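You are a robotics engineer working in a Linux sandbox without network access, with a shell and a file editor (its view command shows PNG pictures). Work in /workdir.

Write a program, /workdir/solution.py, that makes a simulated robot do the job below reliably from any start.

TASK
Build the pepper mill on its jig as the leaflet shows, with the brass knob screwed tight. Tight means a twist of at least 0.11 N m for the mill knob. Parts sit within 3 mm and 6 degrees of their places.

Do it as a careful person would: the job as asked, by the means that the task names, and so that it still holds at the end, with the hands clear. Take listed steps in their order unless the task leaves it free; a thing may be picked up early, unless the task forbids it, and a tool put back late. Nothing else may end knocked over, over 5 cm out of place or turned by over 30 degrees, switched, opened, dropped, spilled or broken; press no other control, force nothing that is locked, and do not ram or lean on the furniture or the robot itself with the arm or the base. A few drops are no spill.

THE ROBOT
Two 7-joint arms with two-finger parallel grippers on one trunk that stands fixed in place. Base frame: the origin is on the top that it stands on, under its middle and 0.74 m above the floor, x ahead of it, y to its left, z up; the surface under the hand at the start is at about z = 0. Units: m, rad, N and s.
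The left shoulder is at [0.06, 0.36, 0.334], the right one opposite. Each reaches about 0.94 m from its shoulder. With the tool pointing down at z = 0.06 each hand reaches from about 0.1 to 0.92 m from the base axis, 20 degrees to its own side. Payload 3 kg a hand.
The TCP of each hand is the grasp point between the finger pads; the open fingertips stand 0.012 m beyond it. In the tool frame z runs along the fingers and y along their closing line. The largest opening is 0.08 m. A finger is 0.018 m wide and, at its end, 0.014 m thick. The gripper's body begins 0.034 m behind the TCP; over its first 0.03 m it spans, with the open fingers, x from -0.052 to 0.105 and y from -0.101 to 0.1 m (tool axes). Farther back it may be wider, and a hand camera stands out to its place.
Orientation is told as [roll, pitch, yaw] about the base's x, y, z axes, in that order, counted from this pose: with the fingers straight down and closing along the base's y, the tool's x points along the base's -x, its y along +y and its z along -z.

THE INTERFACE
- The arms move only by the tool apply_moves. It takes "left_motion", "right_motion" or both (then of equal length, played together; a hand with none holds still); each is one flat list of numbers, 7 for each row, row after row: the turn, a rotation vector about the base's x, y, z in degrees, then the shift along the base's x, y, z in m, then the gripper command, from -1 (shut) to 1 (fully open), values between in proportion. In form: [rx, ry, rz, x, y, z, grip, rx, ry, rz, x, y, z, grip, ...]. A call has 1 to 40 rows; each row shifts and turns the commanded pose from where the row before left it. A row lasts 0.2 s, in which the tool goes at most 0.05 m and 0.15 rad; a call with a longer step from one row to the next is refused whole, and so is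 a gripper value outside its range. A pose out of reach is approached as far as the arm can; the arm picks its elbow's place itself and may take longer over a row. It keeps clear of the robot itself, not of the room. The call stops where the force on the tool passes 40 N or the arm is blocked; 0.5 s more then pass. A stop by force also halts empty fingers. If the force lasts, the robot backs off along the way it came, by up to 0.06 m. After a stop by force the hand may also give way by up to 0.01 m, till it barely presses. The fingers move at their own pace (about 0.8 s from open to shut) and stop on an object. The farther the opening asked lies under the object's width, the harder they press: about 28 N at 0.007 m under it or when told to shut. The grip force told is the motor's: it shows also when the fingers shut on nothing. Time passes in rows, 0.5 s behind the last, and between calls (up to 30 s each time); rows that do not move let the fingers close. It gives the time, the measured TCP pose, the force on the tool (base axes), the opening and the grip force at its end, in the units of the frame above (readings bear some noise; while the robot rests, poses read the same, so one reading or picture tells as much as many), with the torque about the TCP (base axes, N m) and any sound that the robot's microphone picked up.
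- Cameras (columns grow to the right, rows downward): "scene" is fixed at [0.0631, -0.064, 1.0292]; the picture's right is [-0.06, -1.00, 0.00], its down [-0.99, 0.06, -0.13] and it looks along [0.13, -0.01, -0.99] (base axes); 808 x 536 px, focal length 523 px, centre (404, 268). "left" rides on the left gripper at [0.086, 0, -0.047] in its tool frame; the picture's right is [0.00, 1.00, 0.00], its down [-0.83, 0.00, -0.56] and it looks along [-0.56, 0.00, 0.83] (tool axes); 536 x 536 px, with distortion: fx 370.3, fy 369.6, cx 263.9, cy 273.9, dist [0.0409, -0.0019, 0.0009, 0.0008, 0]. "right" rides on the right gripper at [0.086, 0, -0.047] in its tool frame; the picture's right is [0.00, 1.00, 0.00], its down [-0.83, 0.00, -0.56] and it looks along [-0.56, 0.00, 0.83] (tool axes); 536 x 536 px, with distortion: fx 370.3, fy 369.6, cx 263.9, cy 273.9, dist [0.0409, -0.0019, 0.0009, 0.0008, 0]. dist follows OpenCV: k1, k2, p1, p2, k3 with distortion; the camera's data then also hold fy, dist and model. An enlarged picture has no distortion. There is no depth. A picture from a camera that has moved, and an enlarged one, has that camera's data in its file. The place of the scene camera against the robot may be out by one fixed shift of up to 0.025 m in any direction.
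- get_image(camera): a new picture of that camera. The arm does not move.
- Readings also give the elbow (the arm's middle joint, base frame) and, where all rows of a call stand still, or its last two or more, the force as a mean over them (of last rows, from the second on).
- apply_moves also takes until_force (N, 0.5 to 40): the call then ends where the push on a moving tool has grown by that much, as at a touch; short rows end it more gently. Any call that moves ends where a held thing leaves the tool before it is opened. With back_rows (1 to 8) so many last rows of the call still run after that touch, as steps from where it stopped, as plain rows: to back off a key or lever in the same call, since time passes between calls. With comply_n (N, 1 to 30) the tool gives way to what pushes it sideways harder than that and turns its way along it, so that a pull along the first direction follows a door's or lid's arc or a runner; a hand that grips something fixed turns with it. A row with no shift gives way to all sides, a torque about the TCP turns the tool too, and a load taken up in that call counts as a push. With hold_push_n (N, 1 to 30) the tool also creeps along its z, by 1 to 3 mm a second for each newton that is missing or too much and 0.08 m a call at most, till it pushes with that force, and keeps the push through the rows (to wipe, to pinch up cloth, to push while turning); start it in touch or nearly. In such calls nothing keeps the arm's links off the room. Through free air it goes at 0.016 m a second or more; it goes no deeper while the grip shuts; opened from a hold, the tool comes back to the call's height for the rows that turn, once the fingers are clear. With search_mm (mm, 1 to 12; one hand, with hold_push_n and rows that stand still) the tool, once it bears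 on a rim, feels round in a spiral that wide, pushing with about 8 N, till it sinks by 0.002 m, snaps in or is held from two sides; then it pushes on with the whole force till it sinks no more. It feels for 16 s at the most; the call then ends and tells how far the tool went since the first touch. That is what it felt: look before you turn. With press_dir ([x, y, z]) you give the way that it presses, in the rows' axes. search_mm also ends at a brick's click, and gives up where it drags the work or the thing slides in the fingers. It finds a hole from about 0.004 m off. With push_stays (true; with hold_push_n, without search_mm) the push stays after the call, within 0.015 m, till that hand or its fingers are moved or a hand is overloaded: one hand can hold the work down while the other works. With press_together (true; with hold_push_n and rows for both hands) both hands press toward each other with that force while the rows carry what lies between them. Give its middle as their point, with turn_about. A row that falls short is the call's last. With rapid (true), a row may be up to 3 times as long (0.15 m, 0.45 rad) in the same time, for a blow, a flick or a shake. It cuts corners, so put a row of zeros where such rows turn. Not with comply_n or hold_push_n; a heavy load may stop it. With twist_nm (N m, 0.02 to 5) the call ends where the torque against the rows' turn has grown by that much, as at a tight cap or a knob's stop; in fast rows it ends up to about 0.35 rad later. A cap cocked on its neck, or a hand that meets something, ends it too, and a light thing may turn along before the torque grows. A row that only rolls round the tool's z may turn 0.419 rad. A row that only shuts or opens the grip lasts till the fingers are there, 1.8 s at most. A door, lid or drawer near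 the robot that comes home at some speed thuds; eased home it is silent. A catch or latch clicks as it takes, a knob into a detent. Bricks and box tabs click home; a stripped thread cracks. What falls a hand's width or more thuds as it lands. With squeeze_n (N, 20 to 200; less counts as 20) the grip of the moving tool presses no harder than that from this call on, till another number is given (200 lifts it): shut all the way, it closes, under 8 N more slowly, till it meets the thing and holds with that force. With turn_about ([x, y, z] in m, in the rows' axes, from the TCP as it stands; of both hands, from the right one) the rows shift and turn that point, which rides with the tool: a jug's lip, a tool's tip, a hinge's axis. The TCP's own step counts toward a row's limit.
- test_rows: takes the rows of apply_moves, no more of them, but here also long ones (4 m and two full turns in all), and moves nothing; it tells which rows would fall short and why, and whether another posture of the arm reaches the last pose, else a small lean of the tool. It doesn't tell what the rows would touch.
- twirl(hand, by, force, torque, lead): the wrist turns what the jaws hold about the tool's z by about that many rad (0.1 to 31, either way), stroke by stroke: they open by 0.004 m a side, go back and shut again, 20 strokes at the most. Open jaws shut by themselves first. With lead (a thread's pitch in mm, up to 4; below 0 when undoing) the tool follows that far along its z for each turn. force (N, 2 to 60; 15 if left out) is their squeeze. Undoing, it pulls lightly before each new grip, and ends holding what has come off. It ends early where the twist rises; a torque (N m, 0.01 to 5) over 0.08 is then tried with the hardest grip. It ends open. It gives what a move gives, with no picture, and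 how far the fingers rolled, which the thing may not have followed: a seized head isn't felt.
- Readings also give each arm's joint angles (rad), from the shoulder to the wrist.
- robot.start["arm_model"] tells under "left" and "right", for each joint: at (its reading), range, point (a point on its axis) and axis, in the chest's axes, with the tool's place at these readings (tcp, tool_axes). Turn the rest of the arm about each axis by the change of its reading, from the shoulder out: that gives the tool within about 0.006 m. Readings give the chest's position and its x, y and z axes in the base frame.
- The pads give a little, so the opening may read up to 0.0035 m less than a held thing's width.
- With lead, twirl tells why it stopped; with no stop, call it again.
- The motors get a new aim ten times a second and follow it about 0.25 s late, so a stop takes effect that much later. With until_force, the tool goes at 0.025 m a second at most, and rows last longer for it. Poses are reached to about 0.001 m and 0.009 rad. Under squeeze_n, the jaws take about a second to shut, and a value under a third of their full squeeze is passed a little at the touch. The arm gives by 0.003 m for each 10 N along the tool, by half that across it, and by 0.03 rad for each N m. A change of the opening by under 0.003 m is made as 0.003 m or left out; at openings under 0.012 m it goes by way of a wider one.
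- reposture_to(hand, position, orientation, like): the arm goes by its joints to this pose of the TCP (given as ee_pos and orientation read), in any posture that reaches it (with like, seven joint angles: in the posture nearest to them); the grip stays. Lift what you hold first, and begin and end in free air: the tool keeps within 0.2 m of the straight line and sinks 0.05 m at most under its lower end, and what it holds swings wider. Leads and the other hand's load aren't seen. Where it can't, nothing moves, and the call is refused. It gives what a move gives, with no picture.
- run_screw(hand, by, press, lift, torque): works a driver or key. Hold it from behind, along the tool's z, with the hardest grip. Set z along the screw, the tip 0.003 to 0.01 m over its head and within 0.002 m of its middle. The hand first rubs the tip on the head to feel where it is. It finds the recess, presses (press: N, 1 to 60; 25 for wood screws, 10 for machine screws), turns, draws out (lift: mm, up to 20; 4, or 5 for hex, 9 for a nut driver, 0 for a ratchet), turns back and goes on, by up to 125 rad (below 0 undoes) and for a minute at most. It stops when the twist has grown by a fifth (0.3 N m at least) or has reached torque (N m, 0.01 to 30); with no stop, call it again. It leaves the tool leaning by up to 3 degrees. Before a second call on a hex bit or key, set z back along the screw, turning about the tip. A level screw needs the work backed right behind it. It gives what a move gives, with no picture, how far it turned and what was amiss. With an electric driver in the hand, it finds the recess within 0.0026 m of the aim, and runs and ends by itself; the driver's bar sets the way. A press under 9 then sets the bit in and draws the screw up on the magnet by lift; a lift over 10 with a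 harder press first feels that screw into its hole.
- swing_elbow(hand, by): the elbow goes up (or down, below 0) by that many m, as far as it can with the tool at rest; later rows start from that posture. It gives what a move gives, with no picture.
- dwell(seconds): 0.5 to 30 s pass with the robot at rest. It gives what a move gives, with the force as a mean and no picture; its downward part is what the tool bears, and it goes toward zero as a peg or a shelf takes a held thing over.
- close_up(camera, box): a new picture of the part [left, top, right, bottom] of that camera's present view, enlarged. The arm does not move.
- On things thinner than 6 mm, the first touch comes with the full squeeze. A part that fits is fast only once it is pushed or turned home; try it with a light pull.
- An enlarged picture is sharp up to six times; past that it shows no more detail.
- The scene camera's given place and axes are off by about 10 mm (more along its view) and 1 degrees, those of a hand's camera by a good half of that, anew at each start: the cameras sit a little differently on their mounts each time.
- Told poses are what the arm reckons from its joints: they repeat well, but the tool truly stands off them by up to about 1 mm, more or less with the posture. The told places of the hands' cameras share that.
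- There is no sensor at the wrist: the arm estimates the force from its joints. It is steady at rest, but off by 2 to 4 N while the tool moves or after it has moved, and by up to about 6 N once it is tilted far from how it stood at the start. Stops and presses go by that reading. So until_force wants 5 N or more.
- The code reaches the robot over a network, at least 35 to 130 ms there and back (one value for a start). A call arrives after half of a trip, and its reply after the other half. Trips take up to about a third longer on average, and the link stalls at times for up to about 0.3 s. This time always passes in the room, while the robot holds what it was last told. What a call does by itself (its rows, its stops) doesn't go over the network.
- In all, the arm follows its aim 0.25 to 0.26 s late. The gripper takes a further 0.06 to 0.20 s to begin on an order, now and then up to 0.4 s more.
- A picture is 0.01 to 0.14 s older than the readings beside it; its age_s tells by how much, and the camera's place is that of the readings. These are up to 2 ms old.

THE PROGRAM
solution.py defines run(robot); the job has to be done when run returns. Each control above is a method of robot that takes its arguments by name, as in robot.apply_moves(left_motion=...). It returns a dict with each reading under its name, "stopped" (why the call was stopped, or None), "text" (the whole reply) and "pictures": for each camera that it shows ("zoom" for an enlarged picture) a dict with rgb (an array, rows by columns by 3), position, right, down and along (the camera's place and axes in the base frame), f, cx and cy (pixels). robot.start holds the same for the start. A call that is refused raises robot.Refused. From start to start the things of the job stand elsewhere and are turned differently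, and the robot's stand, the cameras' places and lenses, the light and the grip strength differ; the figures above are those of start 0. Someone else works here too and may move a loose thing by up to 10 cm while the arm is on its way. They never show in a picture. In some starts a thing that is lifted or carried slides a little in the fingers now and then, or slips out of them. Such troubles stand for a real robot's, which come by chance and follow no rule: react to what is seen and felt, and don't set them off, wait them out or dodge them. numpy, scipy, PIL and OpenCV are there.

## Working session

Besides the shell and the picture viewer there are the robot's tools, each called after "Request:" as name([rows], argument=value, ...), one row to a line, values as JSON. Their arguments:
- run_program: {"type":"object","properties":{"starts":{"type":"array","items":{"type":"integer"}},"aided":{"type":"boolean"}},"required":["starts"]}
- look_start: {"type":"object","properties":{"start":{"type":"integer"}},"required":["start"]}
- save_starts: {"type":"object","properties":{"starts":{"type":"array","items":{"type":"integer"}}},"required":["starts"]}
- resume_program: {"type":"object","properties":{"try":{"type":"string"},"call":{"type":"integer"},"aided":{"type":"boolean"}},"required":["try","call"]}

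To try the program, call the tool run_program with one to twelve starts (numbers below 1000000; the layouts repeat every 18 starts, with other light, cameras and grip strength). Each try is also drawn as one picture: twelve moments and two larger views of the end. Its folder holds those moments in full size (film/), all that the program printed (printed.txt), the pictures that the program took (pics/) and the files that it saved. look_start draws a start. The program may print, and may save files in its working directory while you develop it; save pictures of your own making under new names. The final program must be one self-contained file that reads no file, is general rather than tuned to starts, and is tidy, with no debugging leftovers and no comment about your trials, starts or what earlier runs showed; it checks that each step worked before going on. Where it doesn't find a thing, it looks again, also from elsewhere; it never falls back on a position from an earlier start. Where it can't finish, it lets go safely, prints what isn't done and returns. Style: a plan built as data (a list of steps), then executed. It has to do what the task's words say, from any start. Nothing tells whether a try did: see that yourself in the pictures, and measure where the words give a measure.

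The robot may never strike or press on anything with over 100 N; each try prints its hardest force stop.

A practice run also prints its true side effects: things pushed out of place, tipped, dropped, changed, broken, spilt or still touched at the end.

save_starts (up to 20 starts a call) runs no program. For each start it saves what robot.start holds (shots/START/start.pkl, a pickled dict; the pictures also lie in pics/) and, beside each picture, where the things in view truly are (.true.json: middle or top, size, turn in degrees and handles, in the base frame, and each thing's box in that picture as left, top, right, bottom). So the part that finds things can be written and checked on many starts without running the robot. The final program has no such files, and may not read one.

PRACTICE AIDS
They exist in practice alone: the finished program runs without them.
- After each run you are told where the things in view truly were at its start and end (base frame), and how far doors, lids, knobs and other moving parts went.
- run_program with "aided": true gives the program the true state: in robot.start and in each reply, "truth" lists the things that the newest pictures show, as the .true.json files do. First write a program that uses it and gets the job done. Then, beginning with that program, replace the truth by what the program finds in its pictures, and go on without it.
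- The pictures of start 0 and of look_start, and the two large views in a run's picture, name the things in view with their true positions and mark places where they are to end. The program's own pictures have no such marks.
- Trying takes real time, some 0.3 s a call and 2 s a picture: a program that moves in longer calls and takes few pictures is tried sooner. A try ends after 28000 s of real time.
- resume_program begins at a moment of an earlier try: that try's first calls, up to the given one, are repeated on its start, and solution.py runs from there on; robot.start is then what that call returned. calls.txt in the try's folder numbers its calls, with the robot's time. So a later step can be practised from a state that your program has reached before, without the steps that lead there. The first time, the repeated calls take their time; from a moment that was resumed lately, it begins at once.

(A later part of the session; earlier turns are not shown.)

View /tmp/m0.png

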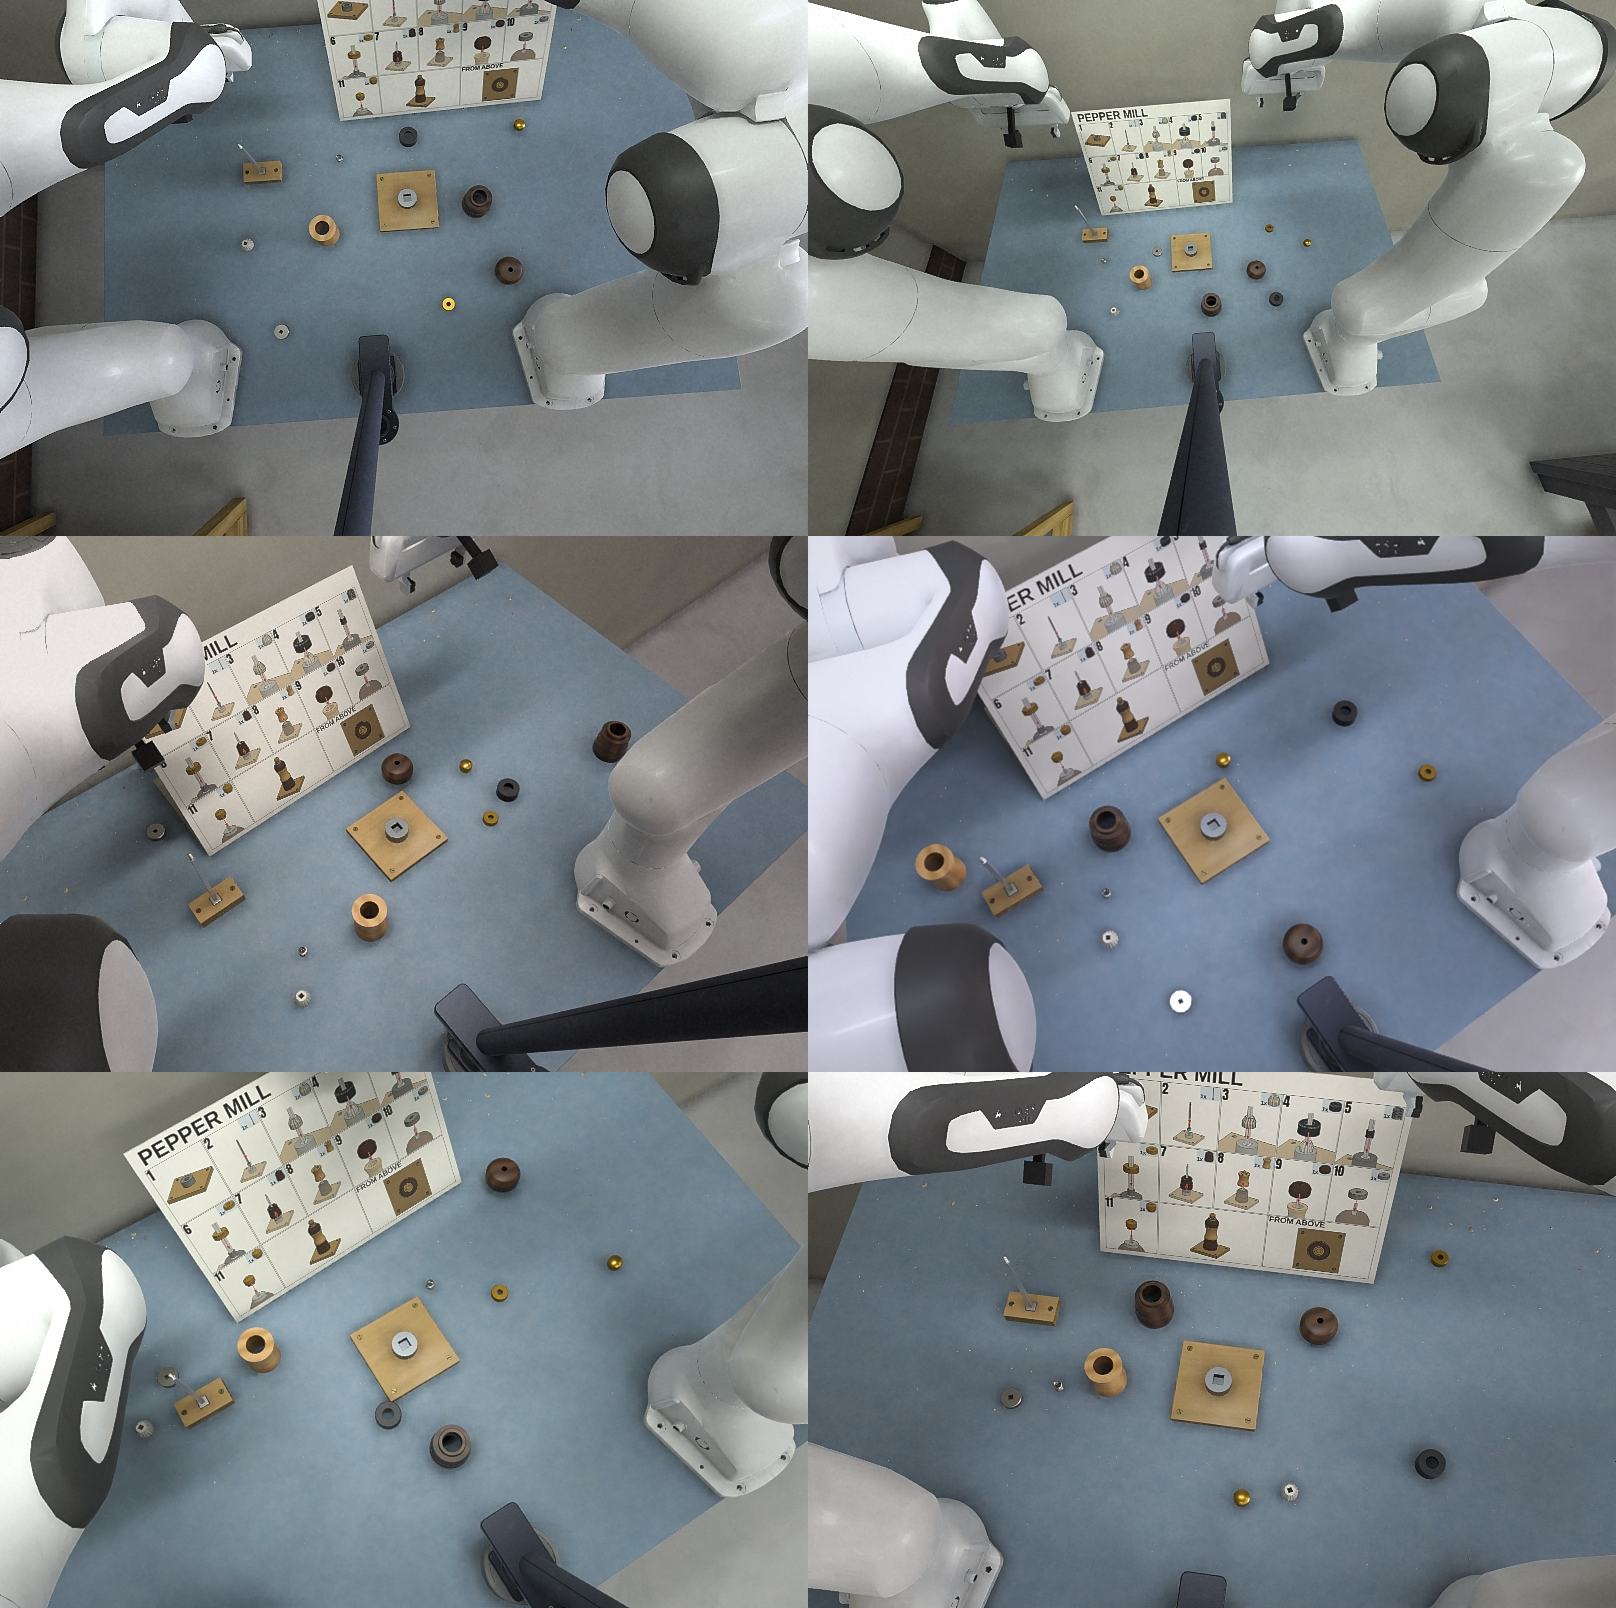

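View /tmp/m1.png

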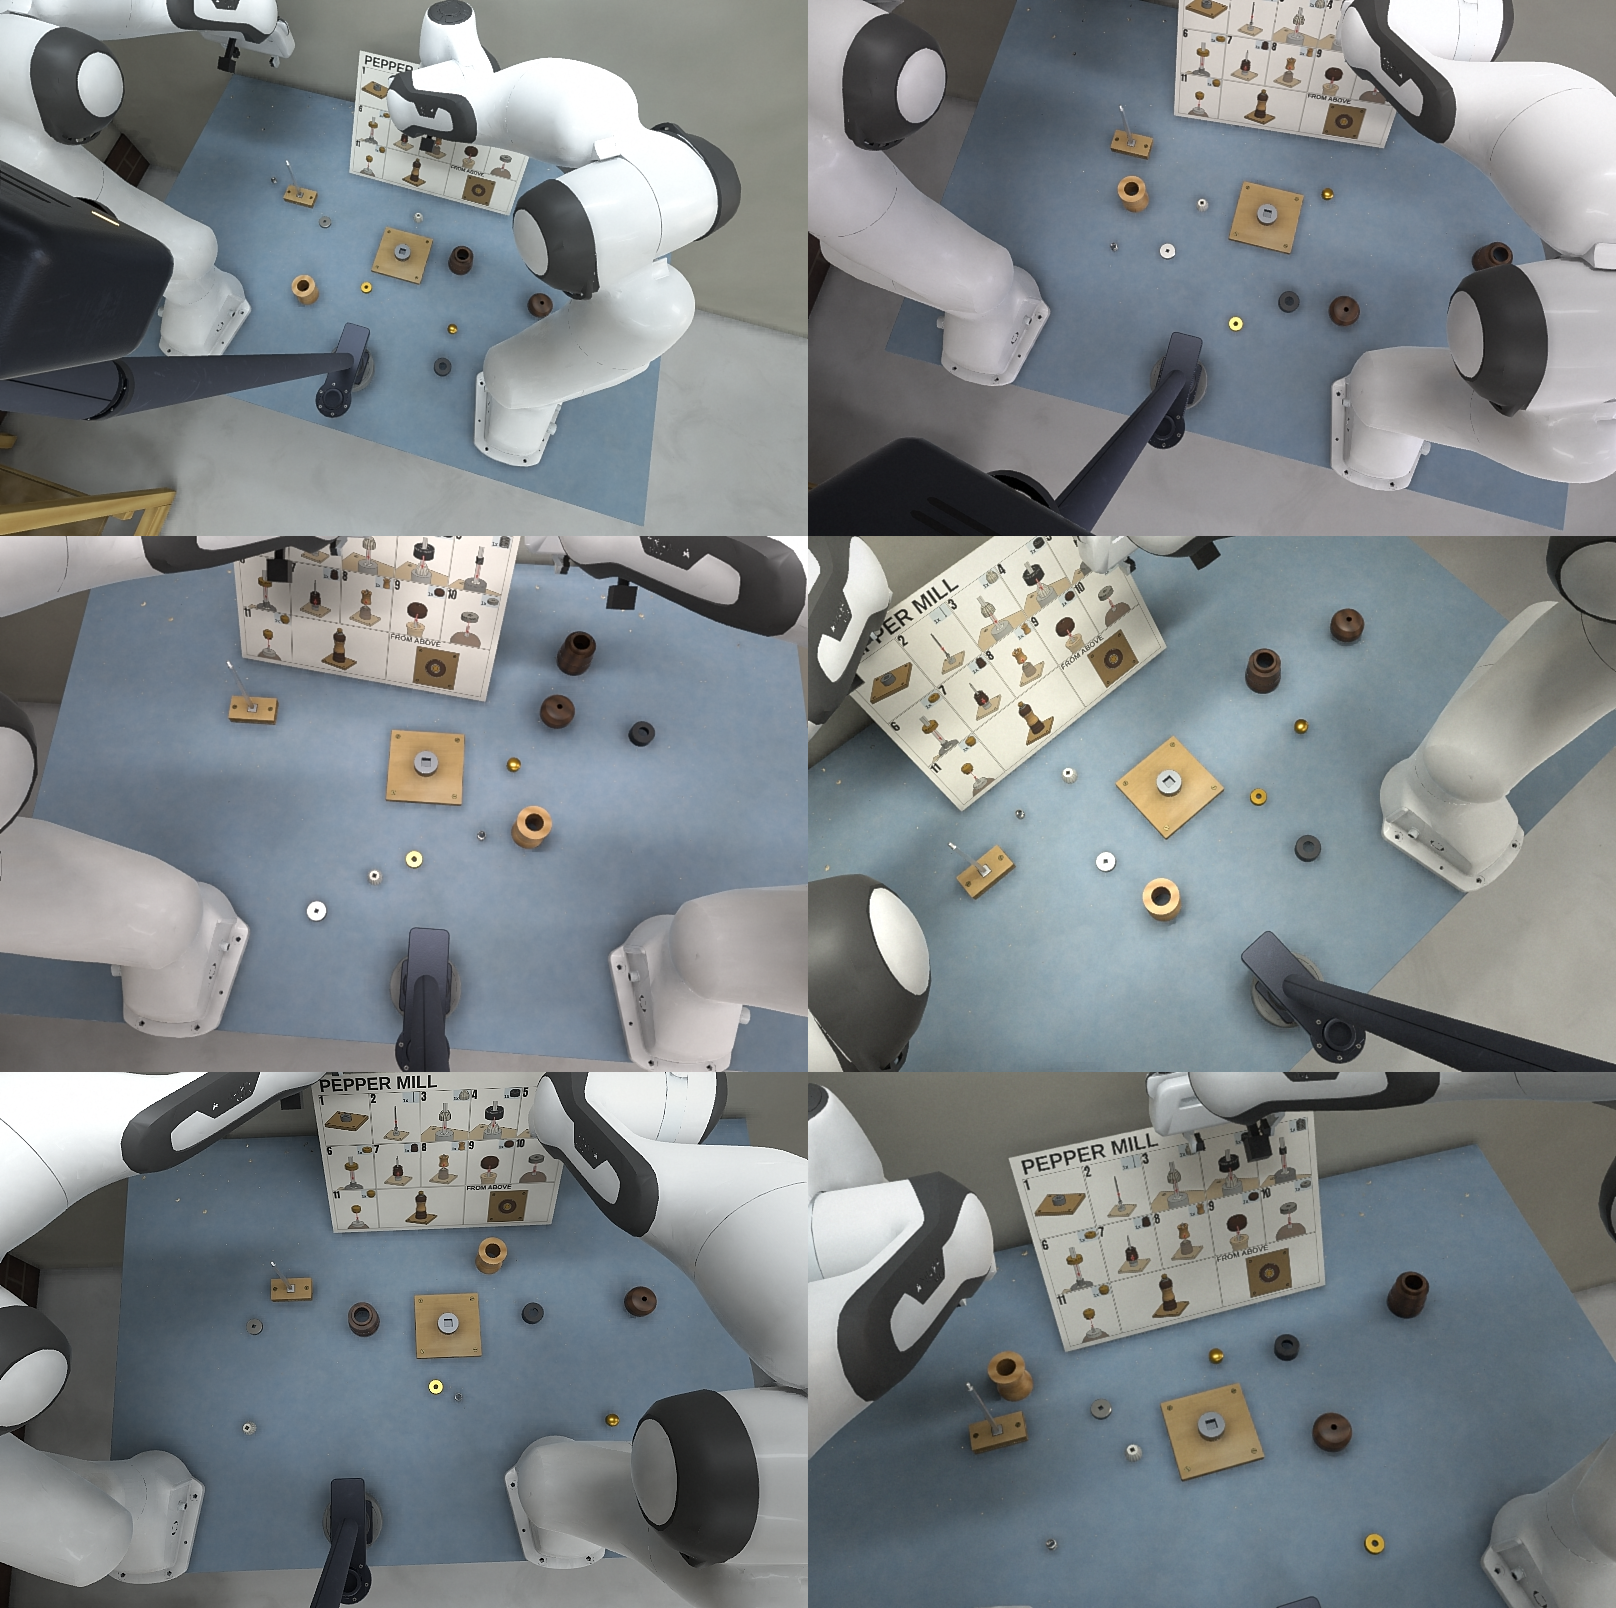

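View /tmp/m2.png

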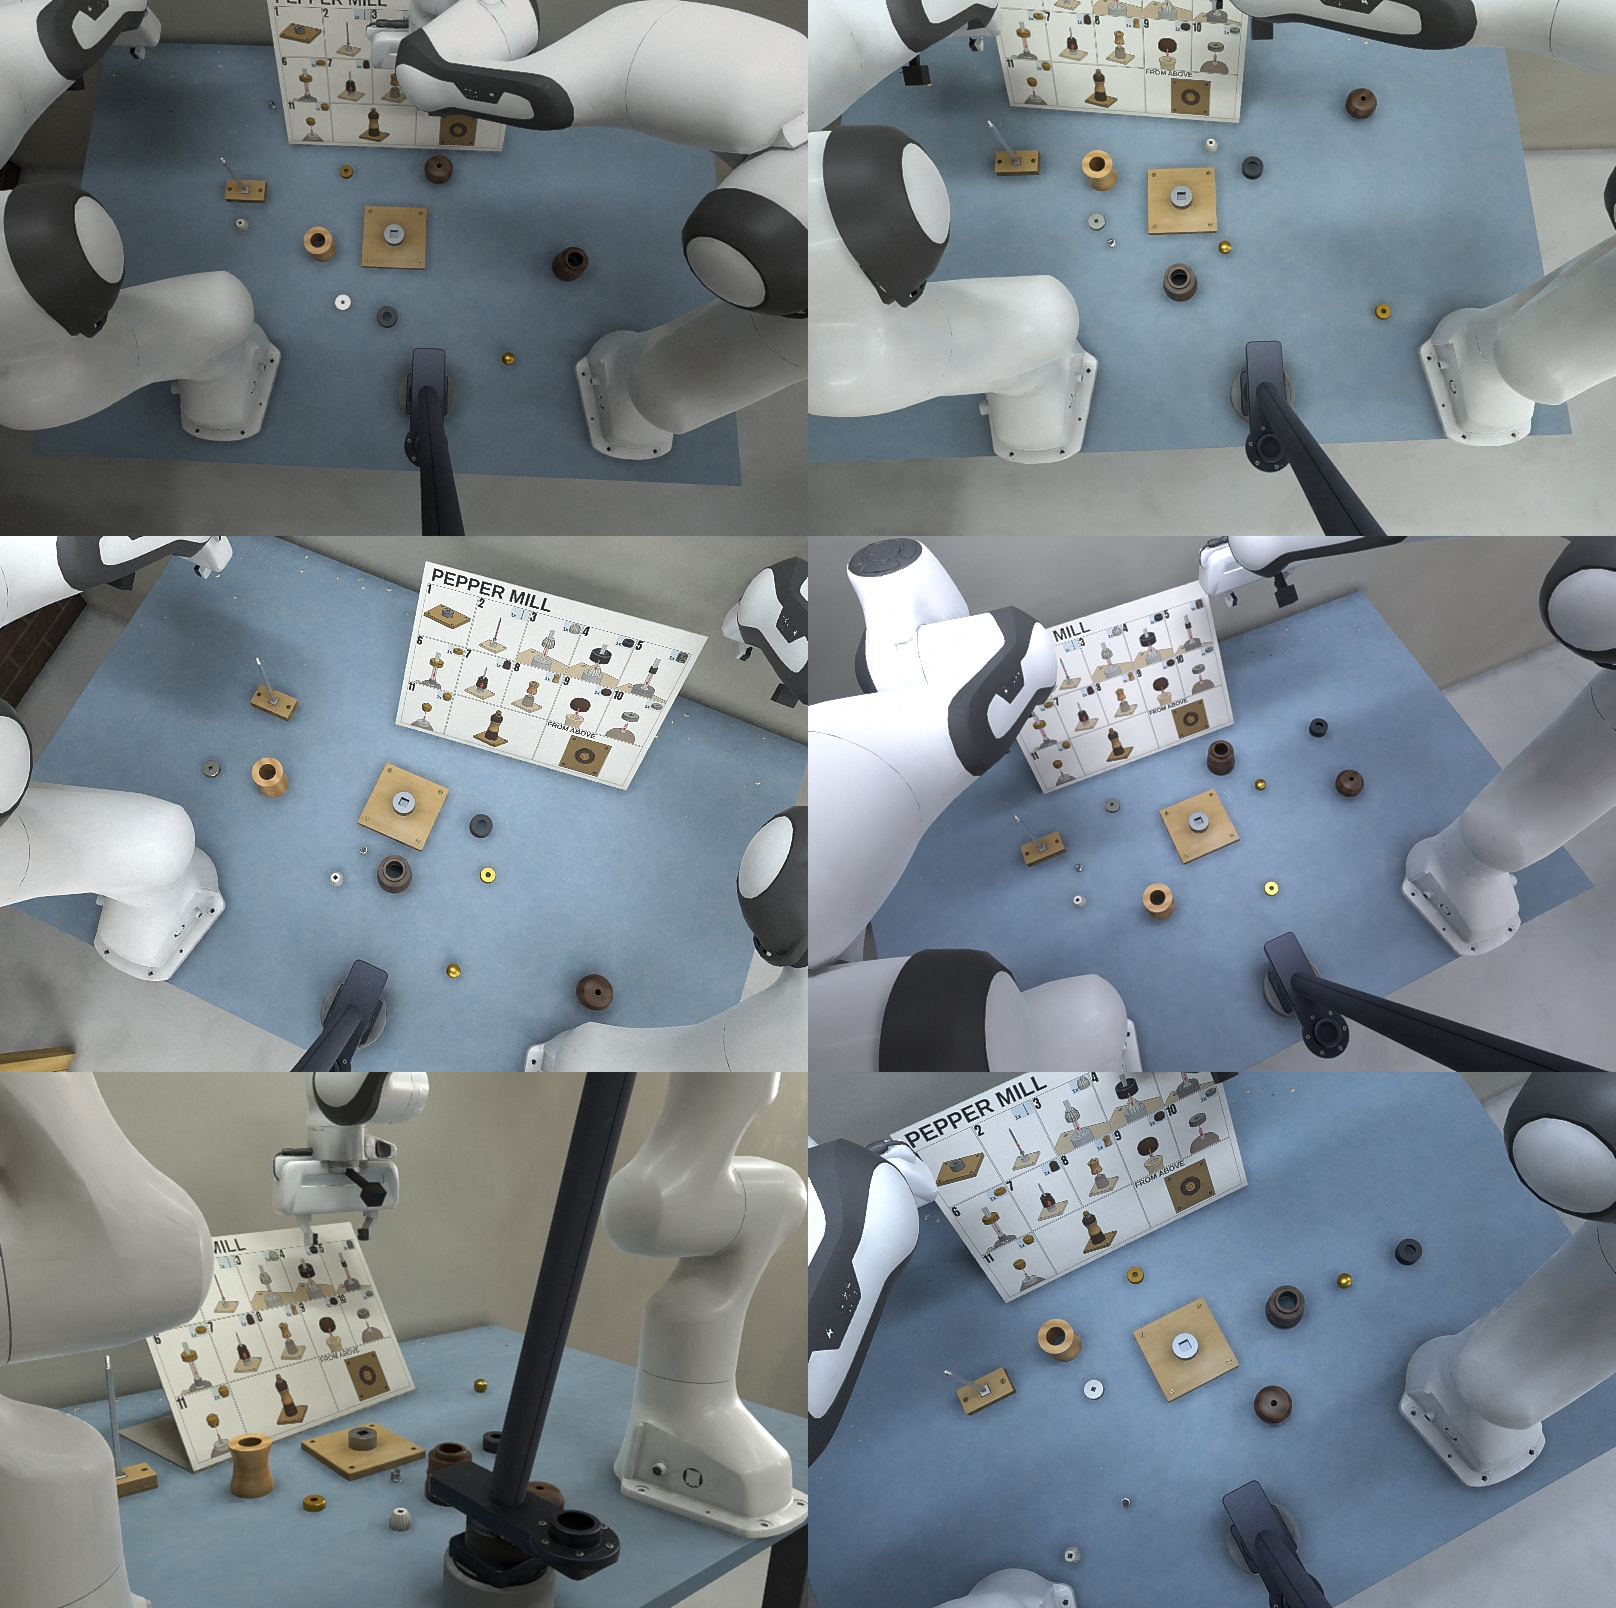

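```bash
cd /workdir; python3 -c "
import json,pickle
for s in range(18):
    t=json.load(open(f'shots/{s}/pics/000_scene.true.json'))['things']
    d=pickle.load(open(f'shots/{s}/start.pkl','rb'))
    print('==',s,d['left_ee_pos'],d['right_ee_pos'],d['pictures']['scene']['position'],d['pictures']['scene']['f'], d['chest position'])
    for x in t: print('  ',x['name'],x['centre'],x['size'],x['yaw'],x['tilt'],x['foot_top_z'])
"
```

```text
== 0 [0.5033, 0.2453, 0.2539] [0.6292, -0.2351, 0.3444] [ 0.0631 -0.064   1.0292] 523.4 [0.0001, 0.0001, 0.334]
   mill shaft [0.42, 0.21, 0.086] [0.014, 0.014, 0.161] -90.0 0 [0.006, 0.167]
   grinding cone [0.274, 0.248, 0.009] [0.024, 0.024, 0.018] 67.0 0 [0.0, 0.018]
   grinding ring [0.474, -0.092, 0.009] [0.038, 0.038, 0.018] 122.0 0 [0.0, 0.018]
   guide bush [0.125, -0.146, 0.005] [0.026, 0.026, 0.009] -6.0 0 [0.0, 0.009]
   mill foot [0.323, -0.219, 0.03] [0.058, 0.058, 0.06] -60.0 0 [0.0, 0.06]
   mill body [0.285, 0.087, 0.03] [0.051, 0.051, 0.06] -150.0 0 [0.0, 0.06]
   mill head [0.181, -0.268, 0.019] [0.055, 0.055, 0.038] 142.0 0 [0.0, 0.039]
   drive plate [0.095, 0.186, 0.004] [0.03, 0.03, 0.008] 54.0 0 [0.0, 0.009]
   mill knob [0.482, -0.321, 0.01] [0.022, 0.022, 0.02] 93.0 0 [0.0, 0.02]
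   mill leaflet [0.624, -0.16, 0.133] [0.42, 0.193, 0.265] -88.0 0 [0.0, 0.265]
== 1 [0.5553, 0.3717, 0.2848] [0.6442, -0.2448, 0.2616] [-0.0857 -0.0061  0.8526] 315.6 [-0.0, -0.0001, 0.334]
   mill shaft [0.42, 0.31, 0.086] [0.014, 0.014, 0.161] -90.0 0 [0.006, 0.167]
   grinding cone [0.174, 0.243, 0.009] [0.024, 0.024, 0.018] -100.0 0 [0.0, 0.018]
   grinding ring [0.171, -0.21, 0.009] [0.038, 0.038, 0.018] 39.0 0 [0.0, 0.018]
   guide bush [0.403, -0.228, 0.005] [0.026, 0.026, 0.009] -43.0 0 [0.0, 0.009]
   mill foot [0.165, -0.027, 0.03] [0.058, 0.058, 0.06] -49.0 0 [0.0, 0.06]
   mill body [0.258, 0.164, 0.03] [0.051, 0.051, 0.06] 67.0 0 [0.0, 0.06]
   mill head [0.26, -0.164, 0.019] [0.055, 0.055, 0.038] 177.0 0 [0.0, 0.039]
   drive plate [0.351, 0.122, 0.004] [0.03, 0.03, 0.008] -30.0 0 [0.0, 0.009]
   mill knob [0.34, -0.333, 0.01] [0.022, 0.022, 0.02] -83.0 0 [0.0, 0.02]
   mill leaflet [0.597, 0.09, 0.133] [0.42, 0.193, 0.265] -88.0 0 [0.0, 0.265]
== 2 [0.5136, 0.1463, 0.3067] [0.4987, -0.3245, 0.333] [-0.0636  0.1908  0.9271] 651.9 [0.0001, 0.0001, 0.334]
   mill shaft [0.42, 0.16, 0.086] [0.014, 0.014, 0.161] -90.0 0 [0.006, 0.167]
   grinding cone [0.217, 0.141, 0.009] [0.024, 0.024, 0.018] 97.0 0 [0.0, 0.018]
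   grinding ring [0.288, -0.332, 0.009] [0.038, 0.038, 0.018] 149.0 0 [0.0, 0.018]
   spring [0.272, 0.102, 0.007] [0.013, 0.013, 0.014] -87.0 0 [0.0, 0.014]
   guide bush [0.267, -0.272, 0.005] [0.026, 0.026, 0.009] -159.0 0 [0.0, 0.009]
   mill foot [0.24, -0.537, 0.03] [0.058, 0.058, 0.06] 10.0 0 [0.0, 0.06]
   mill body [0.244, -0.002, 0.03] [0.051, 0.051, 0.06] 47.0 0 [0.0, 0.06]
   mill head [0.435, -0.207, 0.019] [0.055, 0.055, 0.038] 155.0 0 [0.0, 0.039]
   drive plate [0.592, 0.174, 0.004] [0.03, 0.03, 0.008] -168.0 0 [0.0, 0.009]
   mill knob [0.37, -0.308, 0.01] [0.022, 0.022, 0.02] 42.0 0 [0.0, 0.02]
   mill leaflet [0.596, -0.081, 0.133] [0.42, 0.193, 0.265] -90.0 0 [0.0, 0.265]
== 3 [0.592, 0.1988, 0.3006] [0.478, -0.2287, 0.2922] [0.0306 0.1651 1.0088] 736.3 [-0.0, -0.0, 0.3338]
   mill shaft [0.42, 0.26, 0.086] [0.014, 0.014, 0.161] -90.0 0 [0.006, 0.167]
   grinding cone [0.286, 0.18, 0.009] [0.024, 0.024, 0.018] 152.0 0 [0.0, 0.018]
   grinding ring [0.387, -0.309, 0.009] [0.038, 0.038, 0.018] 156.0 0 [0.0, 0.018]
   spring [0.344, 0.15, 0.007] [0.013, 0.013, 0.014] -174.0 0 [0.0, 0.014]
   guide bush [0.237, -0.354, 0.005] [0.026, 0.026, 0.009] -39.0 0 [0.0, 0.009]
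   mill foot [0.419, 0.098, 0.03] [0.058, 0.058, 0.06] -70.0 0 [0.0, 0.06]
   mill body [0.497, 0.326, 0.03] [0.051, 0.051, 0.06] -142.0 0 [0.0, 0.06]
   mill head [0.13, -0.038, 0.019] [0.055, 0.055, 0.038] -19.0 0 [0.0, 0.039]
   drive plate [0.159, 0.143, 0.004] [0.03, 0.03, 0.008] -96.0 0 [0.0, 0.009]
   mill knob [0.425, -0.104, 0.01] [0.022, 0.022, 0.02] -166.0 0 [0.0, 0.02]
   mill leaflet [0.621, -0.053, 0.133] [0.42, 0.193, 0.265] -89.0 0 [0.0, 0.265]
== 4 [0.4595, 0.3201, 0.2946] [0.6253, -0.1429, 0.2945] [0.0773 0.1332 0.9742] 691.4 [-0.0002, 0.0, 0.3339]
   mill shaft [0.42, 0.26, 0.086] [0.014, 0.014, 0.161] -90.0 0 [0.006, 0.167]
   grinding cone [0.433, 0.351, 0.009] [0.024, 0.024, 0.018] -144.0 0 [0.0, 0.018]
   grinding ring [0.266, 0.043, 0.009] [0.038, 0.038, 0.018] 34.0 0 [0.0, 0.018]
   spring [0.407, -0.117, 0.007] [0.013, 0.013, 0.014] -15.0 0 [0.0, 0.014]
   guide bush [0.34, -0.2, 0.005] [0.026, 0.026, 0.009] -23.0 0 [0.0, 0.009]
   mill foot [0.18, -0.007, 0.03] [0.058, 0.058, 0.06] 90.0 0 [0.0, 0.06]
   mill body [0.441, 0.154, 0.03] [0.051, 0.051, 0.06] -53.0 0 [0.0, 0.06]
   mill head [0.501, -0.313, 0.019] [0.055, 0.055, 0.038] 127.0 0 [0.0, 0.039]
   drive plate [0.484, 0.289, 0.004] [0.03, 0.03, 0.008] 0.0 0 [0.0, 0.009]
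   mill knob [0.287, -0.378, 0.01] [0.022, 0.022, 0.02] 67.0 0 [0.0, 0.02]
   mill leaflet [0.615, -0.041, 0.133] [0.42, 0.193, 0.265] -87.0 0 [0.0, 0.265]
== 5 [0.5306, 0.2307, 0.2712] [0.569, -0.2129, 0.3539] [-0.0135 -0.0176  0.9982] 736.3 [0.0, -0.0001, 0.3341]
   mill shaft [0.42, 0.31, 0.086] [0.014, 0.014, 0.161] -90.0 0 [0.006, 0.167]
   grinding cone [0.202, -0.095, 0.009] [0.024, 0.024, 0.018] -64.0 0 [0.0, 0.018]
   grinding ring [0.266, -0.281, 0.009] [0.038, 0.038, 0.018] 161.0 0 [0.0, 0.018]
   spring [0.307, 0.246, 0.007] [0.013, 0.013, 0.014] -148.0 0 [0.0, 0.014]
   guide bush [0.59, -0.288, 0.005] [0.026, 0.026, 0.009] -74.0 0 [0.0, 0.009]
   mill foot [0.444, 0.13, 0.03] [0.058, 0.058, 0.06] -71.0 0 [0.0, 0.06]
   mill body [0.328, 0.177, 0.03] [0.051, 0.051, 0.06] -17.0 0 [0.0, 0.06]
   mill head [0.445, -0.113, 0.019] [0.055, 0.055, 0.038] -177.0 0 [0.0, 0.039]
   drive plate [0.281, 0.308, 0.004] [0.03, 0.03, 0.008] 108.0 0 [0.0, 0.009]
   mill knob [0.184, -0.032, 0.01] [0.022, 0.022, 0.02] -70.0 0 [0.0, 0.02]
   mill leaflet [0.629, 0.02, 0.133] [0.42, 0.193, 0.265] -90.0 0 [0.0, 0.265]
== 6 [0.55, 0.3859, 0.2574] [0.4821, -0.0495, 0.2512] [-0.1529 -0.1564  1.0649] 486.2 [-0.0001, -0.0001, 0.3339]
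   mill shaft [0.37, 0.26, 0.086] [0.014, 0.014, 0.161] -90.0 0 [0.006, 0.167]
   grinding cone [0.398, -0.038, 0.009] [0.024, 0.024, 0.018] -145.0 0 [0.0, 0.018]
   grinding ring [0.059, -0.19, 0.009] [0.038, 0.038, 0.018] -83.0 0 [0.0, 0.018]
   guide bush [0.188, 0.027, 0.005] [0.026, 0.026, 0.009] -156.0 0 [0.0, 0.009]
   mill foot [0.308, -0.168, 0.03] [0.058, 0.058, 0.06] 131.0 0 [0.0, 0.06]
   mill body [0.135, 0.154, 0.03] [0.051, 0.051, 0.06] 32.0 0 [0.0, 0.06]
   mill head [0.254, -0.366, 0.019] [0.055, 0.055, 0.038] 87.0 0 [0.0, 0.039]
   drive plate [0.322, 0.178, 0.004] [0.03, 0.03, 0.008] -172.0 0 [0.0, 0.009]
   mill knob [0.147, -0.189, 0.01] [0.022, 0.022, 0.02] 16.0 0 [0.0, 0.02]
   mill leaflet [0.566, -0.044, 0.133] [0.42, 0.193, 0.265] -91.0 0 [0.0, 0.265]
== 7 [0.614, 0.2978, 0.2525] [0.5243, -0.213, 0.3024] [-0.0407 -0.0875  1.1142] 621.7 [0.0001, 0.0001, 0.3341]
   mill shaft [0.42, 0.21, 0.086] [0.014, 0.014, 0.161] -90.0 0 [0.006, 0.167]
   grinding cone [0.334, 0.045, 0.009] [0.024, 0.024, 0.018] -73.0 0 [0.0, 0.018]
   grinding ring [0.189, -0.157, 0.009] [0.038, 0.038, 0.018] -26.0 0 [0.0, 0.018]
   spring [0.212, 0.186, 0.007] [0.013, 0.013, 0.014] -166.0 0 [0.0, 0.014]
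   guide bush [0.126, -0.072, 0.005] [0.026, 0.026, 0.009] -112.0 0 [0.0, 0.009]
   mill foot [0.357, -0.503, 0.03] [0.058, 0.058, 0.06] 49.0 0 [0.0, 0.06]
   mill body [0.314, 0.174, 0.03] [0.051, 0.051, 0.06] -24.0 0 [0.0, 0.06]
   mill head [0.196, -0.258, 0.019] [0.055, 0.055, 0.038] -144.0 0 [0.0, 0.039]
   drive plate [0.229, 0.085, 0.004] [0.03, 0.03, 0.008] -6.0 0 [0.0, 0.009]
   mill knob [0.413, -0.183, 0.01] [0.022, 0.022, 0.02] -6.0 0 [0.0, 0.02]
   mill leaflet [0.616, -0.055, 0.133] [0.42, 0.193, 0.265] -86.0 0 [0.0, 0.265]
== 8 [0.5233, 0.1985, 0.2941] [0.495, -0.1768, 0.3179] [-0.0348  0.0149  0.9685] 640.4 [-0.0001, -0.0001, 0.334]
   mill shaft [0.42, 0.31, 0.086] [0.014, 0.014, 0.161] -90.0 0 [0.006, 0.167]
   grinding cone [0.157, 0.086, 0.009] [0.024, 0.024, 0.018] 80.0 0 [0.0, 0.018]
   grinding ring [0.421, -0.326, 0.009] [0.038, 0.038, 0.018] -48.0 0 [0.0, 0.018]
   spring [0.233, -0.073, 0.007] [0.013, 0.013, 0.014] 75.0 0 [0.0, 0.014]
   guide bush [0.188, 0.028, 0.005] [0.026, 0.026, 0.009] 30.0 0 [0.0, 0.009]
   mill foot [0.552, -0.218, 0.03] [0.058, 0.058, 0.06] 5.0 0 [0.0, 0.06]
   mill body [0.244, -0.145, 0.03] [0.051, 0.051, 0.06] -57.0 0 [0.0, 0.06]
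   mill head [0.446, -0.187, 0.019] [0.055, 0.055, 0.038] -71.0 0 [0.0, 0.039]
   drive plate [0.099, 0.169, 0.004] [0.03, 0.03, 0.008] 76.0 0 [0.0, 0.009]
   mill knob [0.352, -0.12, 0.01] [0.022, 0.022, 0.02] 58.0 0 [0.0, 0.02]
   mill leaflet [0.587, 0.124, 0.133] [0.42, 0.193, 0.265] -98.0 0 [0.0, 0.265]
== 9 [0.6492, 0.1656, 0.2896] [0.5092, -0.2253, 0.2947] [0.0277 0.1353 1.0273] 714.7 [0.0001, 0.0, 0.3339]
   mill shaft [0.42, 0.21, 0.086] [0.014, 0.014, 0.161] -90.0 0 [0.006, 0.167]
   grinding cone [0.459, 0.023, 0.009] [0.024, 0.024, 0.018] 145.0 0 [0.0, 0.018]
   grinding ring [0.126, -0.168, 0.009] [0.038, 0.038, 0.018] 72.0 0 [0.0, 0.018]
   spring [0.459, 0.118, 0.007] [0.013, 0.013, 0.014] 46.0 0 [0.0, 0.014]
   guide bush [0.236, -0.17, 0.005] [0.026, 0.026, 0.009] 146.0 0 [0.0, 0.009]
   mill foot [0.382, -0.317, 0.03] [0.058, 0.058, 0.06] 75.0 0 [0.0, 0.06]
   mill body [0.209, 0.046, 0.03] [0.051, 0.051, 0.06] -70.0 0 [0.0, 0.06]
   mill head [0.352, -0.48, 0.019] [0.055, 0.055, 0.038] 34.0 0 [0.0, 0.039]
   drive plate [0.314, 0.069, 0.004] [0.03, 0.03, 0.008] -37.0 0 [0.0, 0.009]
   mill knob [0.275, -0.299, 0.01] [0.022, 0.022, 0.02] -36.0 0 [0.0, 0.02]
   mill leaflet [0.622, -0.027, 0.133] [0.42, 0.193, 0.265] -89.0 0 [0.0, 0.265]
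== 10 [0.6306, 0.0248, 0.3535] [0.5376, -0.3792, 0.2984] [ 0.1075 -0.1127  1.0197] 567.1 [0.0, 0.0001, 0.3341]
   mill shaft [0.42, 0.11, 0.086] [0.014, 0.014, 0.161] -90.0 0 [0.006, 0.167]
   grinding cone [0.165, 0.188, 0.009] [0.024, 0.024, 0.018] -121.0 0 [0.0, 0.018]
   grinding ring [0.357, -0.339, 0.009] [0.038, 0.038, 0.018] -148.0 0 [0.0, 0.018]
   guide bush [0.226, -0.153, 0.005] [0.026, 0.026, 0.009] 68.0 0 [0.0, 0.009]
   mill foot [0.354, -0.025, 0.03] [0.058, 0.058, 0.06] 93.0 0 [0.0, 0.06]
   mill body [0.464, -0.265, 0.03] [0.051, 0.051, 0.06] 135.0 0 [0.0, 0.06]
   mill head [0.368, -0.536, 0.019] [0.055, 0.055, 0.038] 120.0 0 [0.0, 0.039]
   drive plate [0.352, 0.181, 0.004] [0.03, 0.03, 0.008] 161.0 0 [0.0, 0.009]
   mill knob [0.155, -0.465, 0.01] [0.022, 0.022, 0.02] 119.0 0 [0.0, 0.02]
   mill leaflet [0.629, -0.18, 0.133] [0.42, 0.193, 0.265] -90.0 0 [0.0, 0.265]
== 11 [0.4488, 0.3257, 0.3079] [0.6016, -0.0819, 0.3022] [-0.0492  0.1522  0.9828] 736.3 [0.0002, 0.0, 0.3341]
   mill shaft [0.42, 0.31, 0.086] [0.014, 0.014, 0.161] -90.0 0 [0.006, 0.167]
   grinding cone [0.339, 0.134, 0.009] [0.024, 0.024, 0.018] -171.0 0 [0.0, 0.018]
   grinding ring [0.437, -0.127, 0.009] [0.038, 0.038, 0.018] -130.0 0 [0.0, 0.018]
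   spring [0.244, 0.267, 0.007] [0.013, 0.013, 0.014] -140.0 0 [0.0, 0.014]
   guide bush [0.126, -0.141, 0.005] [0.026, 0.026, 0.009] -132.0 0 [0.0, 0.009]
   mill foot [0.464, -0.334, 0.03] [0.058, 0.058, 0.06] 30.0 0 [0.0, 0.06]
   mill body [0.491, 0.277, 0.03] [0.051, 0.051, 0.06] 131.0 0 [0.0, 0.06]
   mill head [0.285, -0.14, 0.019] [0.055, 0.055, 0.038] 143.0 0 [0.0, 0.039]
   drive plate [0.417, 0.163, 0.004] [0.03, 0.03, 0.008] -159.0 0 [0.0, 0.009]
   mill knob [0.451, -0.02, 0.01] [0.022, 0.022, 0.02] -27.0 0 [0.0, 0.02]
   mill leaflet [0.623, -0.014, 0.133] [0.42, 0.193, 0.265] -89.0 0 [0.0, 0.265]
== 12 [0.4805, 0.5052, 0.3001] [0.4851, 0.0065, 0.255] [-0.0138  0.0284  1.0483] 588.3 [-0.0, 0.0001, 0.3341]
   mill shaft [0.37, 0.36, 0.086] [0.014, 0.014, 0.161] -90.0 0 [0.006, 0.167]
   grinding cone [0.304, 0.363, 0.009] [0.024, 0.024, 0.018] -150.0 0 [0.0, 0.018]
   grinding ring [0.137, 0.076, 0.009] [0.038, 0.038, 0.018] 98.0 0 [0.0, 0.018]
   spring [0.557, 0.329, 0.007] [0.013, 0.013, 0.014] -93.0 0 [0.0, 0.014]
   guide bush [0.42, 0.17, 0.005] [0.026, 0.026, 0.009] 138.0 0 [0.0, 0.009]
   mill foot [0.247, -0.256, 0.03] [0.058, 0.058, 0.06] 130.0 0 [0.0, 0.06]
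   mill body [0.263, 0.206, 0.03] [0.051, 0.051, 0.06] -36.0 0 [0.0, 0.06]
   mill head [0.425, -0.009, 0.019] [0.055, 0.055, 0.038] -81.0 0 [0.0, 0.039]
   drive plate [0.161, 0.159, 0.004] [0.03, 0.03, 0.008] 86.0 0 [0.0, 0.009]
   mill knob [0.07, -0.145, 0.01] [0.022, 0.022, 0.02] 43.0 0 [0.0, 0.02]
   mill leaflet [0.571, 0.077, 0.133] [0.42, 0.193, 0.265] -90.0 0 [0.0, 0.265]
== 13 [0.4986, 0.45, 0.2524] [0.4854, 0.009, 0.3483] [-0.0547  0.0897  1.0539] 629.8 [-0.0, -0.0, 0.3339]
   mill shaft [0.42, 0.41, 0.086] [0.014, 0.014, 0.161] -90.0 0 [0.006, 0.167]
   grinding cone [0.444, 0.065, 0.009] [0.024, 0.024, 0.018] -173.0 0 [0.0, 0.018]
   grinding ring [0.396, -0.007, 0.009] [0.038, 0.038, 0.018] 176.0 0 [0.0, 0.018]
   spring [0.266, 0.243, 0.007] [0.013, 0.013, 0.014] 64.0 0 [0.0, 0.014]
   guide bush [0.13, -0.213, 0.005] [0.026, 0.026, 0.009] -159.0 0 [0.0, 0.009]
   mill foot [0.188, 0.126, 0.03] [0.058, 0.058, 0.06] 162.0 0 [0.0, 0.06]
   mill body [0.39, 0.26, 0.03] [0.051, 0.051, 0.06] -44.0 0 [0.0, 0.06]
   mill head [0.51, -0.209, 0.019] [0.055, 0.055, 0.038] -172.0 0 [0.0, 0.039]
   drive plate [0.307, 0.27, 0.004] [0.03, 0.03, 0.008] 5.0 0 [0.0, 0.009]
   mill knob [0.25, 0.049, 0.01] [0.022, 0.022, 0.02] 164.0 0 [0.0, 0.02]
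   mill leaflet [0.607, 0.21, 0.133] [0.42, 0.193, 0.265] -97.0 0 [0.0, 0.265]
== 14 [0.4613, 0.4883, 0.2917] [0.6942, -0.3601, 0.2406] [ 0.0317 -0.0646  1.062 ] 654.8 [-0.0001, 0.0001, 0.334]
   mill shaft [0.42, 0.36, 0.086] [0.014, 0.014, 0.161] -90.0 0 [0.006, 0.167]
   grinding cone [0.179, 0.12, 0.009] [0.024, 0.024, 0.018] 159.0 0 [0.0, 0.018]
   grinding ring [0.362, -0.064, 0.009] [0.038, 0.038, 0.018] -131.0 0 [0.0, 0.018]
   spring [0.241, 0.099, 0.007] [0.013, 0.013, 0.014] 16.0 0 [0.0, 0.014]
   guide bush [0.289, -0.107, 0.005] [0.026, 0.026, 0.009] -1.0 0 [0.0, 0.009]
   mill foot [0.223, 0.034, 0.03] [0.058, 0.058, 0.06] -148.0 0 [0.0, 0.06]
   mill body [0.286, 0.293, 0.03] [0.051, 0.051, 0.06] -75.0 0 [0.0, 0.06]
   mill head [0.183, -0.328, 0.019] [0.055, 0.055, 0.038] 150.0 0 [0.0, 0.039]
   drive plate [0.264, 0.403, 0.004] [0.03, 0.03, 0.008] -45.0 0 [0.0, 0.009]
   mill knob [0.123, -0.114, 0.01] [0.022, 0.022, 0.02] -8.0 0 [0.0, 0.02]
   mill leaflet [0.596, -0.049, 0.133] [0.42, 0.193, 0.265] -83.0 0 [0.0, 0.265]
== 15 [0.4917, 0.2622, 0.3172] [0.5887, -0.2079, 0.2887] [-0.0336  0.1508  0.9467] 522.9 [-0.0001, -0.0001, 0.3339]
   mill shaft [0.42, 0.31, 0.086] [0.014, 0.014, 0.161] -90.0 0 [0.006, 0.167]
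   grinding cone [0.296, 0.282, 0.009] [0.024, 0.024, 0.018] -168.0 0 [0.0, 0.018]
   grinding ring [0.437, -0.302, 0.009] [0.038, 0.038, 0.018] -142.0 0 [0.0, 0.018]
   spring [0.357, 0.261, 0.007] [0.013, 0.013, 0.014] 80.0 0 [0.0, 0.014]
   guide bush [0.168, -0.05, 0.005] [0.026, 0.026, 0.009] 86.0 0 [0.0, 0.009]
   mill foot [0.449, -0.078, 0.03] [0.058, 0.058, 0.06] 91.0 0 [0.0, 0.06]
   mill body [0.227, 0.149, 0.03] [0.051, 0.051, 0.06] 129.0 0 [0.0, 0.06]
   mill head [0.291, -0.287, 0.019] [0.055, 0.055, 0.038] -19.0 0 [0.0, 0.039]
   drive plate [0.453, 0.158, 0.004] [0.03, 0.03, 0.008] 134.0 0 [0.0, 0.009]
   mill knob [0.367, -0.127, 0.01] [0.022, 0.022, 0.02] -166.0 0 [0.0, 0.02]
   mill leaflet [0.625, 0.062, 0.133] [0.42, 0.193, 0.265] -91.0 0 [0.0, 0.265]
== 16 [0.5313, 0.358, 0.2553] [0.5343, -0.1674, 0.2626] [-0.4266  0.4219  0.4048] 736.3 [0.0, -0.0001, 0.3339]
   mill shaft [0.42, 0.21, 0.086] [0.014, 0.014, 0.161] -90.0 0 [0.006, 0.167]
   grinding cone [0.16, -0.009, 0.009] [0.024, 0.024, 0.018] -143.0 0 [0.0, 0.018]
   grinding ring [0.249, -0.237, 0.009] [0.038, 0.038, 0.018] -89.0 0 [0.0, 0.018]
   spring [0.25, -0.069, 0.007] [0.013, 0.013, 0.014] 132.0 0 [0.0, 0.014]
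   guide bush [0.252, 0.045, 0.005] [0.026, 0.026, 0.009] -82.0 0 [0.0, 0.009]
   mill foot [0.184, -0.098, 0.03] [0.058, 0.058, 0.06] 67.0 0 [0.0, 0.06]
   mill body [0.334, 0.082, 0.03] [0.051, 0.051, 0.06] 131.0 0 [0.0, 0.06]
   mill head [0.083, -0.141, 0.019] [0.055, 0.055, 0.038] -87.0 0 [0.0, 0.039]
   drive plate [0.547, 0.226, 0.004] [0.03, 0.03, 0.008] -169.0 0 [0.0, 0.009]
   mill knob [0.431, -0.375, 0.01] [0.022, 0.022, 0.02] 142.0 0 [0.0, 0.02]
   mill leaflet [0.545, -0.061, 0.133] [0.42, 0.193, 0.265] -78.0 0 [0.0, 0.265]
== 17 [0.4757, 0.2352, 0.3434] [0.5882, -0.1993, 0.246] [0.0753 0.0386 0.9953] 676.8 [-0.0001, -0.0001, 0.3341]
   mill shaft [0.37, 0.26, 0.086] [0.014, 0.014, 0.161] -90.0 0 [0.006, 0.167]
   grinding cone [0.101, 0.247, 0.009] [0.024, 0.024, 0.018] 59.0 0 [0.0, 0.018]
   grinding ring [0.265, -0.404, 0.009] [0.038, 0.038, 0.018] -52.0 0 [0.0, 0.018]
   spring [0.13, 0.148, 0.007] [0.013, 0.013, 0.014] 103.0 0 [0.0, 0.014]
   guide bush [0.43, -0.015, 0.005] [0.026, 0.026, 0.009] 51.0 0 [0.0, 0.009]
   mill foot [0.273, -0.19, 0.03] [0.058, 0.058, 0.06] -95.0 0 [0.0, 0.06]
   mill body [0.382, 0.129, 0.03] [0.051, 0.051, 0.06] -67.0 0 [0.0, 0.06]
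   mill head [0.154, -0.103, 0.019] [0.055, 0.055, 0.038] 94.0 0 [0.0, 0.039]
   drive plate [0.299, 0.119, 0.004] [0.03, 0.03, 0.008] -47.0 0 [0.0, 0.009]
   mill knob [0.27, -0.293, 0.01] [0.022, 0.022, 0.02] 25.0 0 [0.0, 0.02]
   mill leaflet [0.579, -0.03, 0.133] [0.42, 0.193, 0.265] -90.0 0 [0.0, 0.265]
```

```bash
cd /workdir; cat > solution.py <<'E'
import numpy as np
from PIL import Image
def run(robot):
    for i,b in enumerate([[390,20,720,260],[400,40,570,170],[550,70,720,200],[390,110,560,240],[520,140,690,270],[350,220,460,320],[230,110,330,200]]):
        r=robot.close_up(camera='scene',box=b)
        print(r.keys(), r['text'])
        p=r['pictures']['zoom']
        print({k:(v if k!='rgb' else v.shape) for k,v in p.items()})
        Image.fromarray(p['rgb']).save(f'z{i}.png')
E
```

```text
(no output)
```

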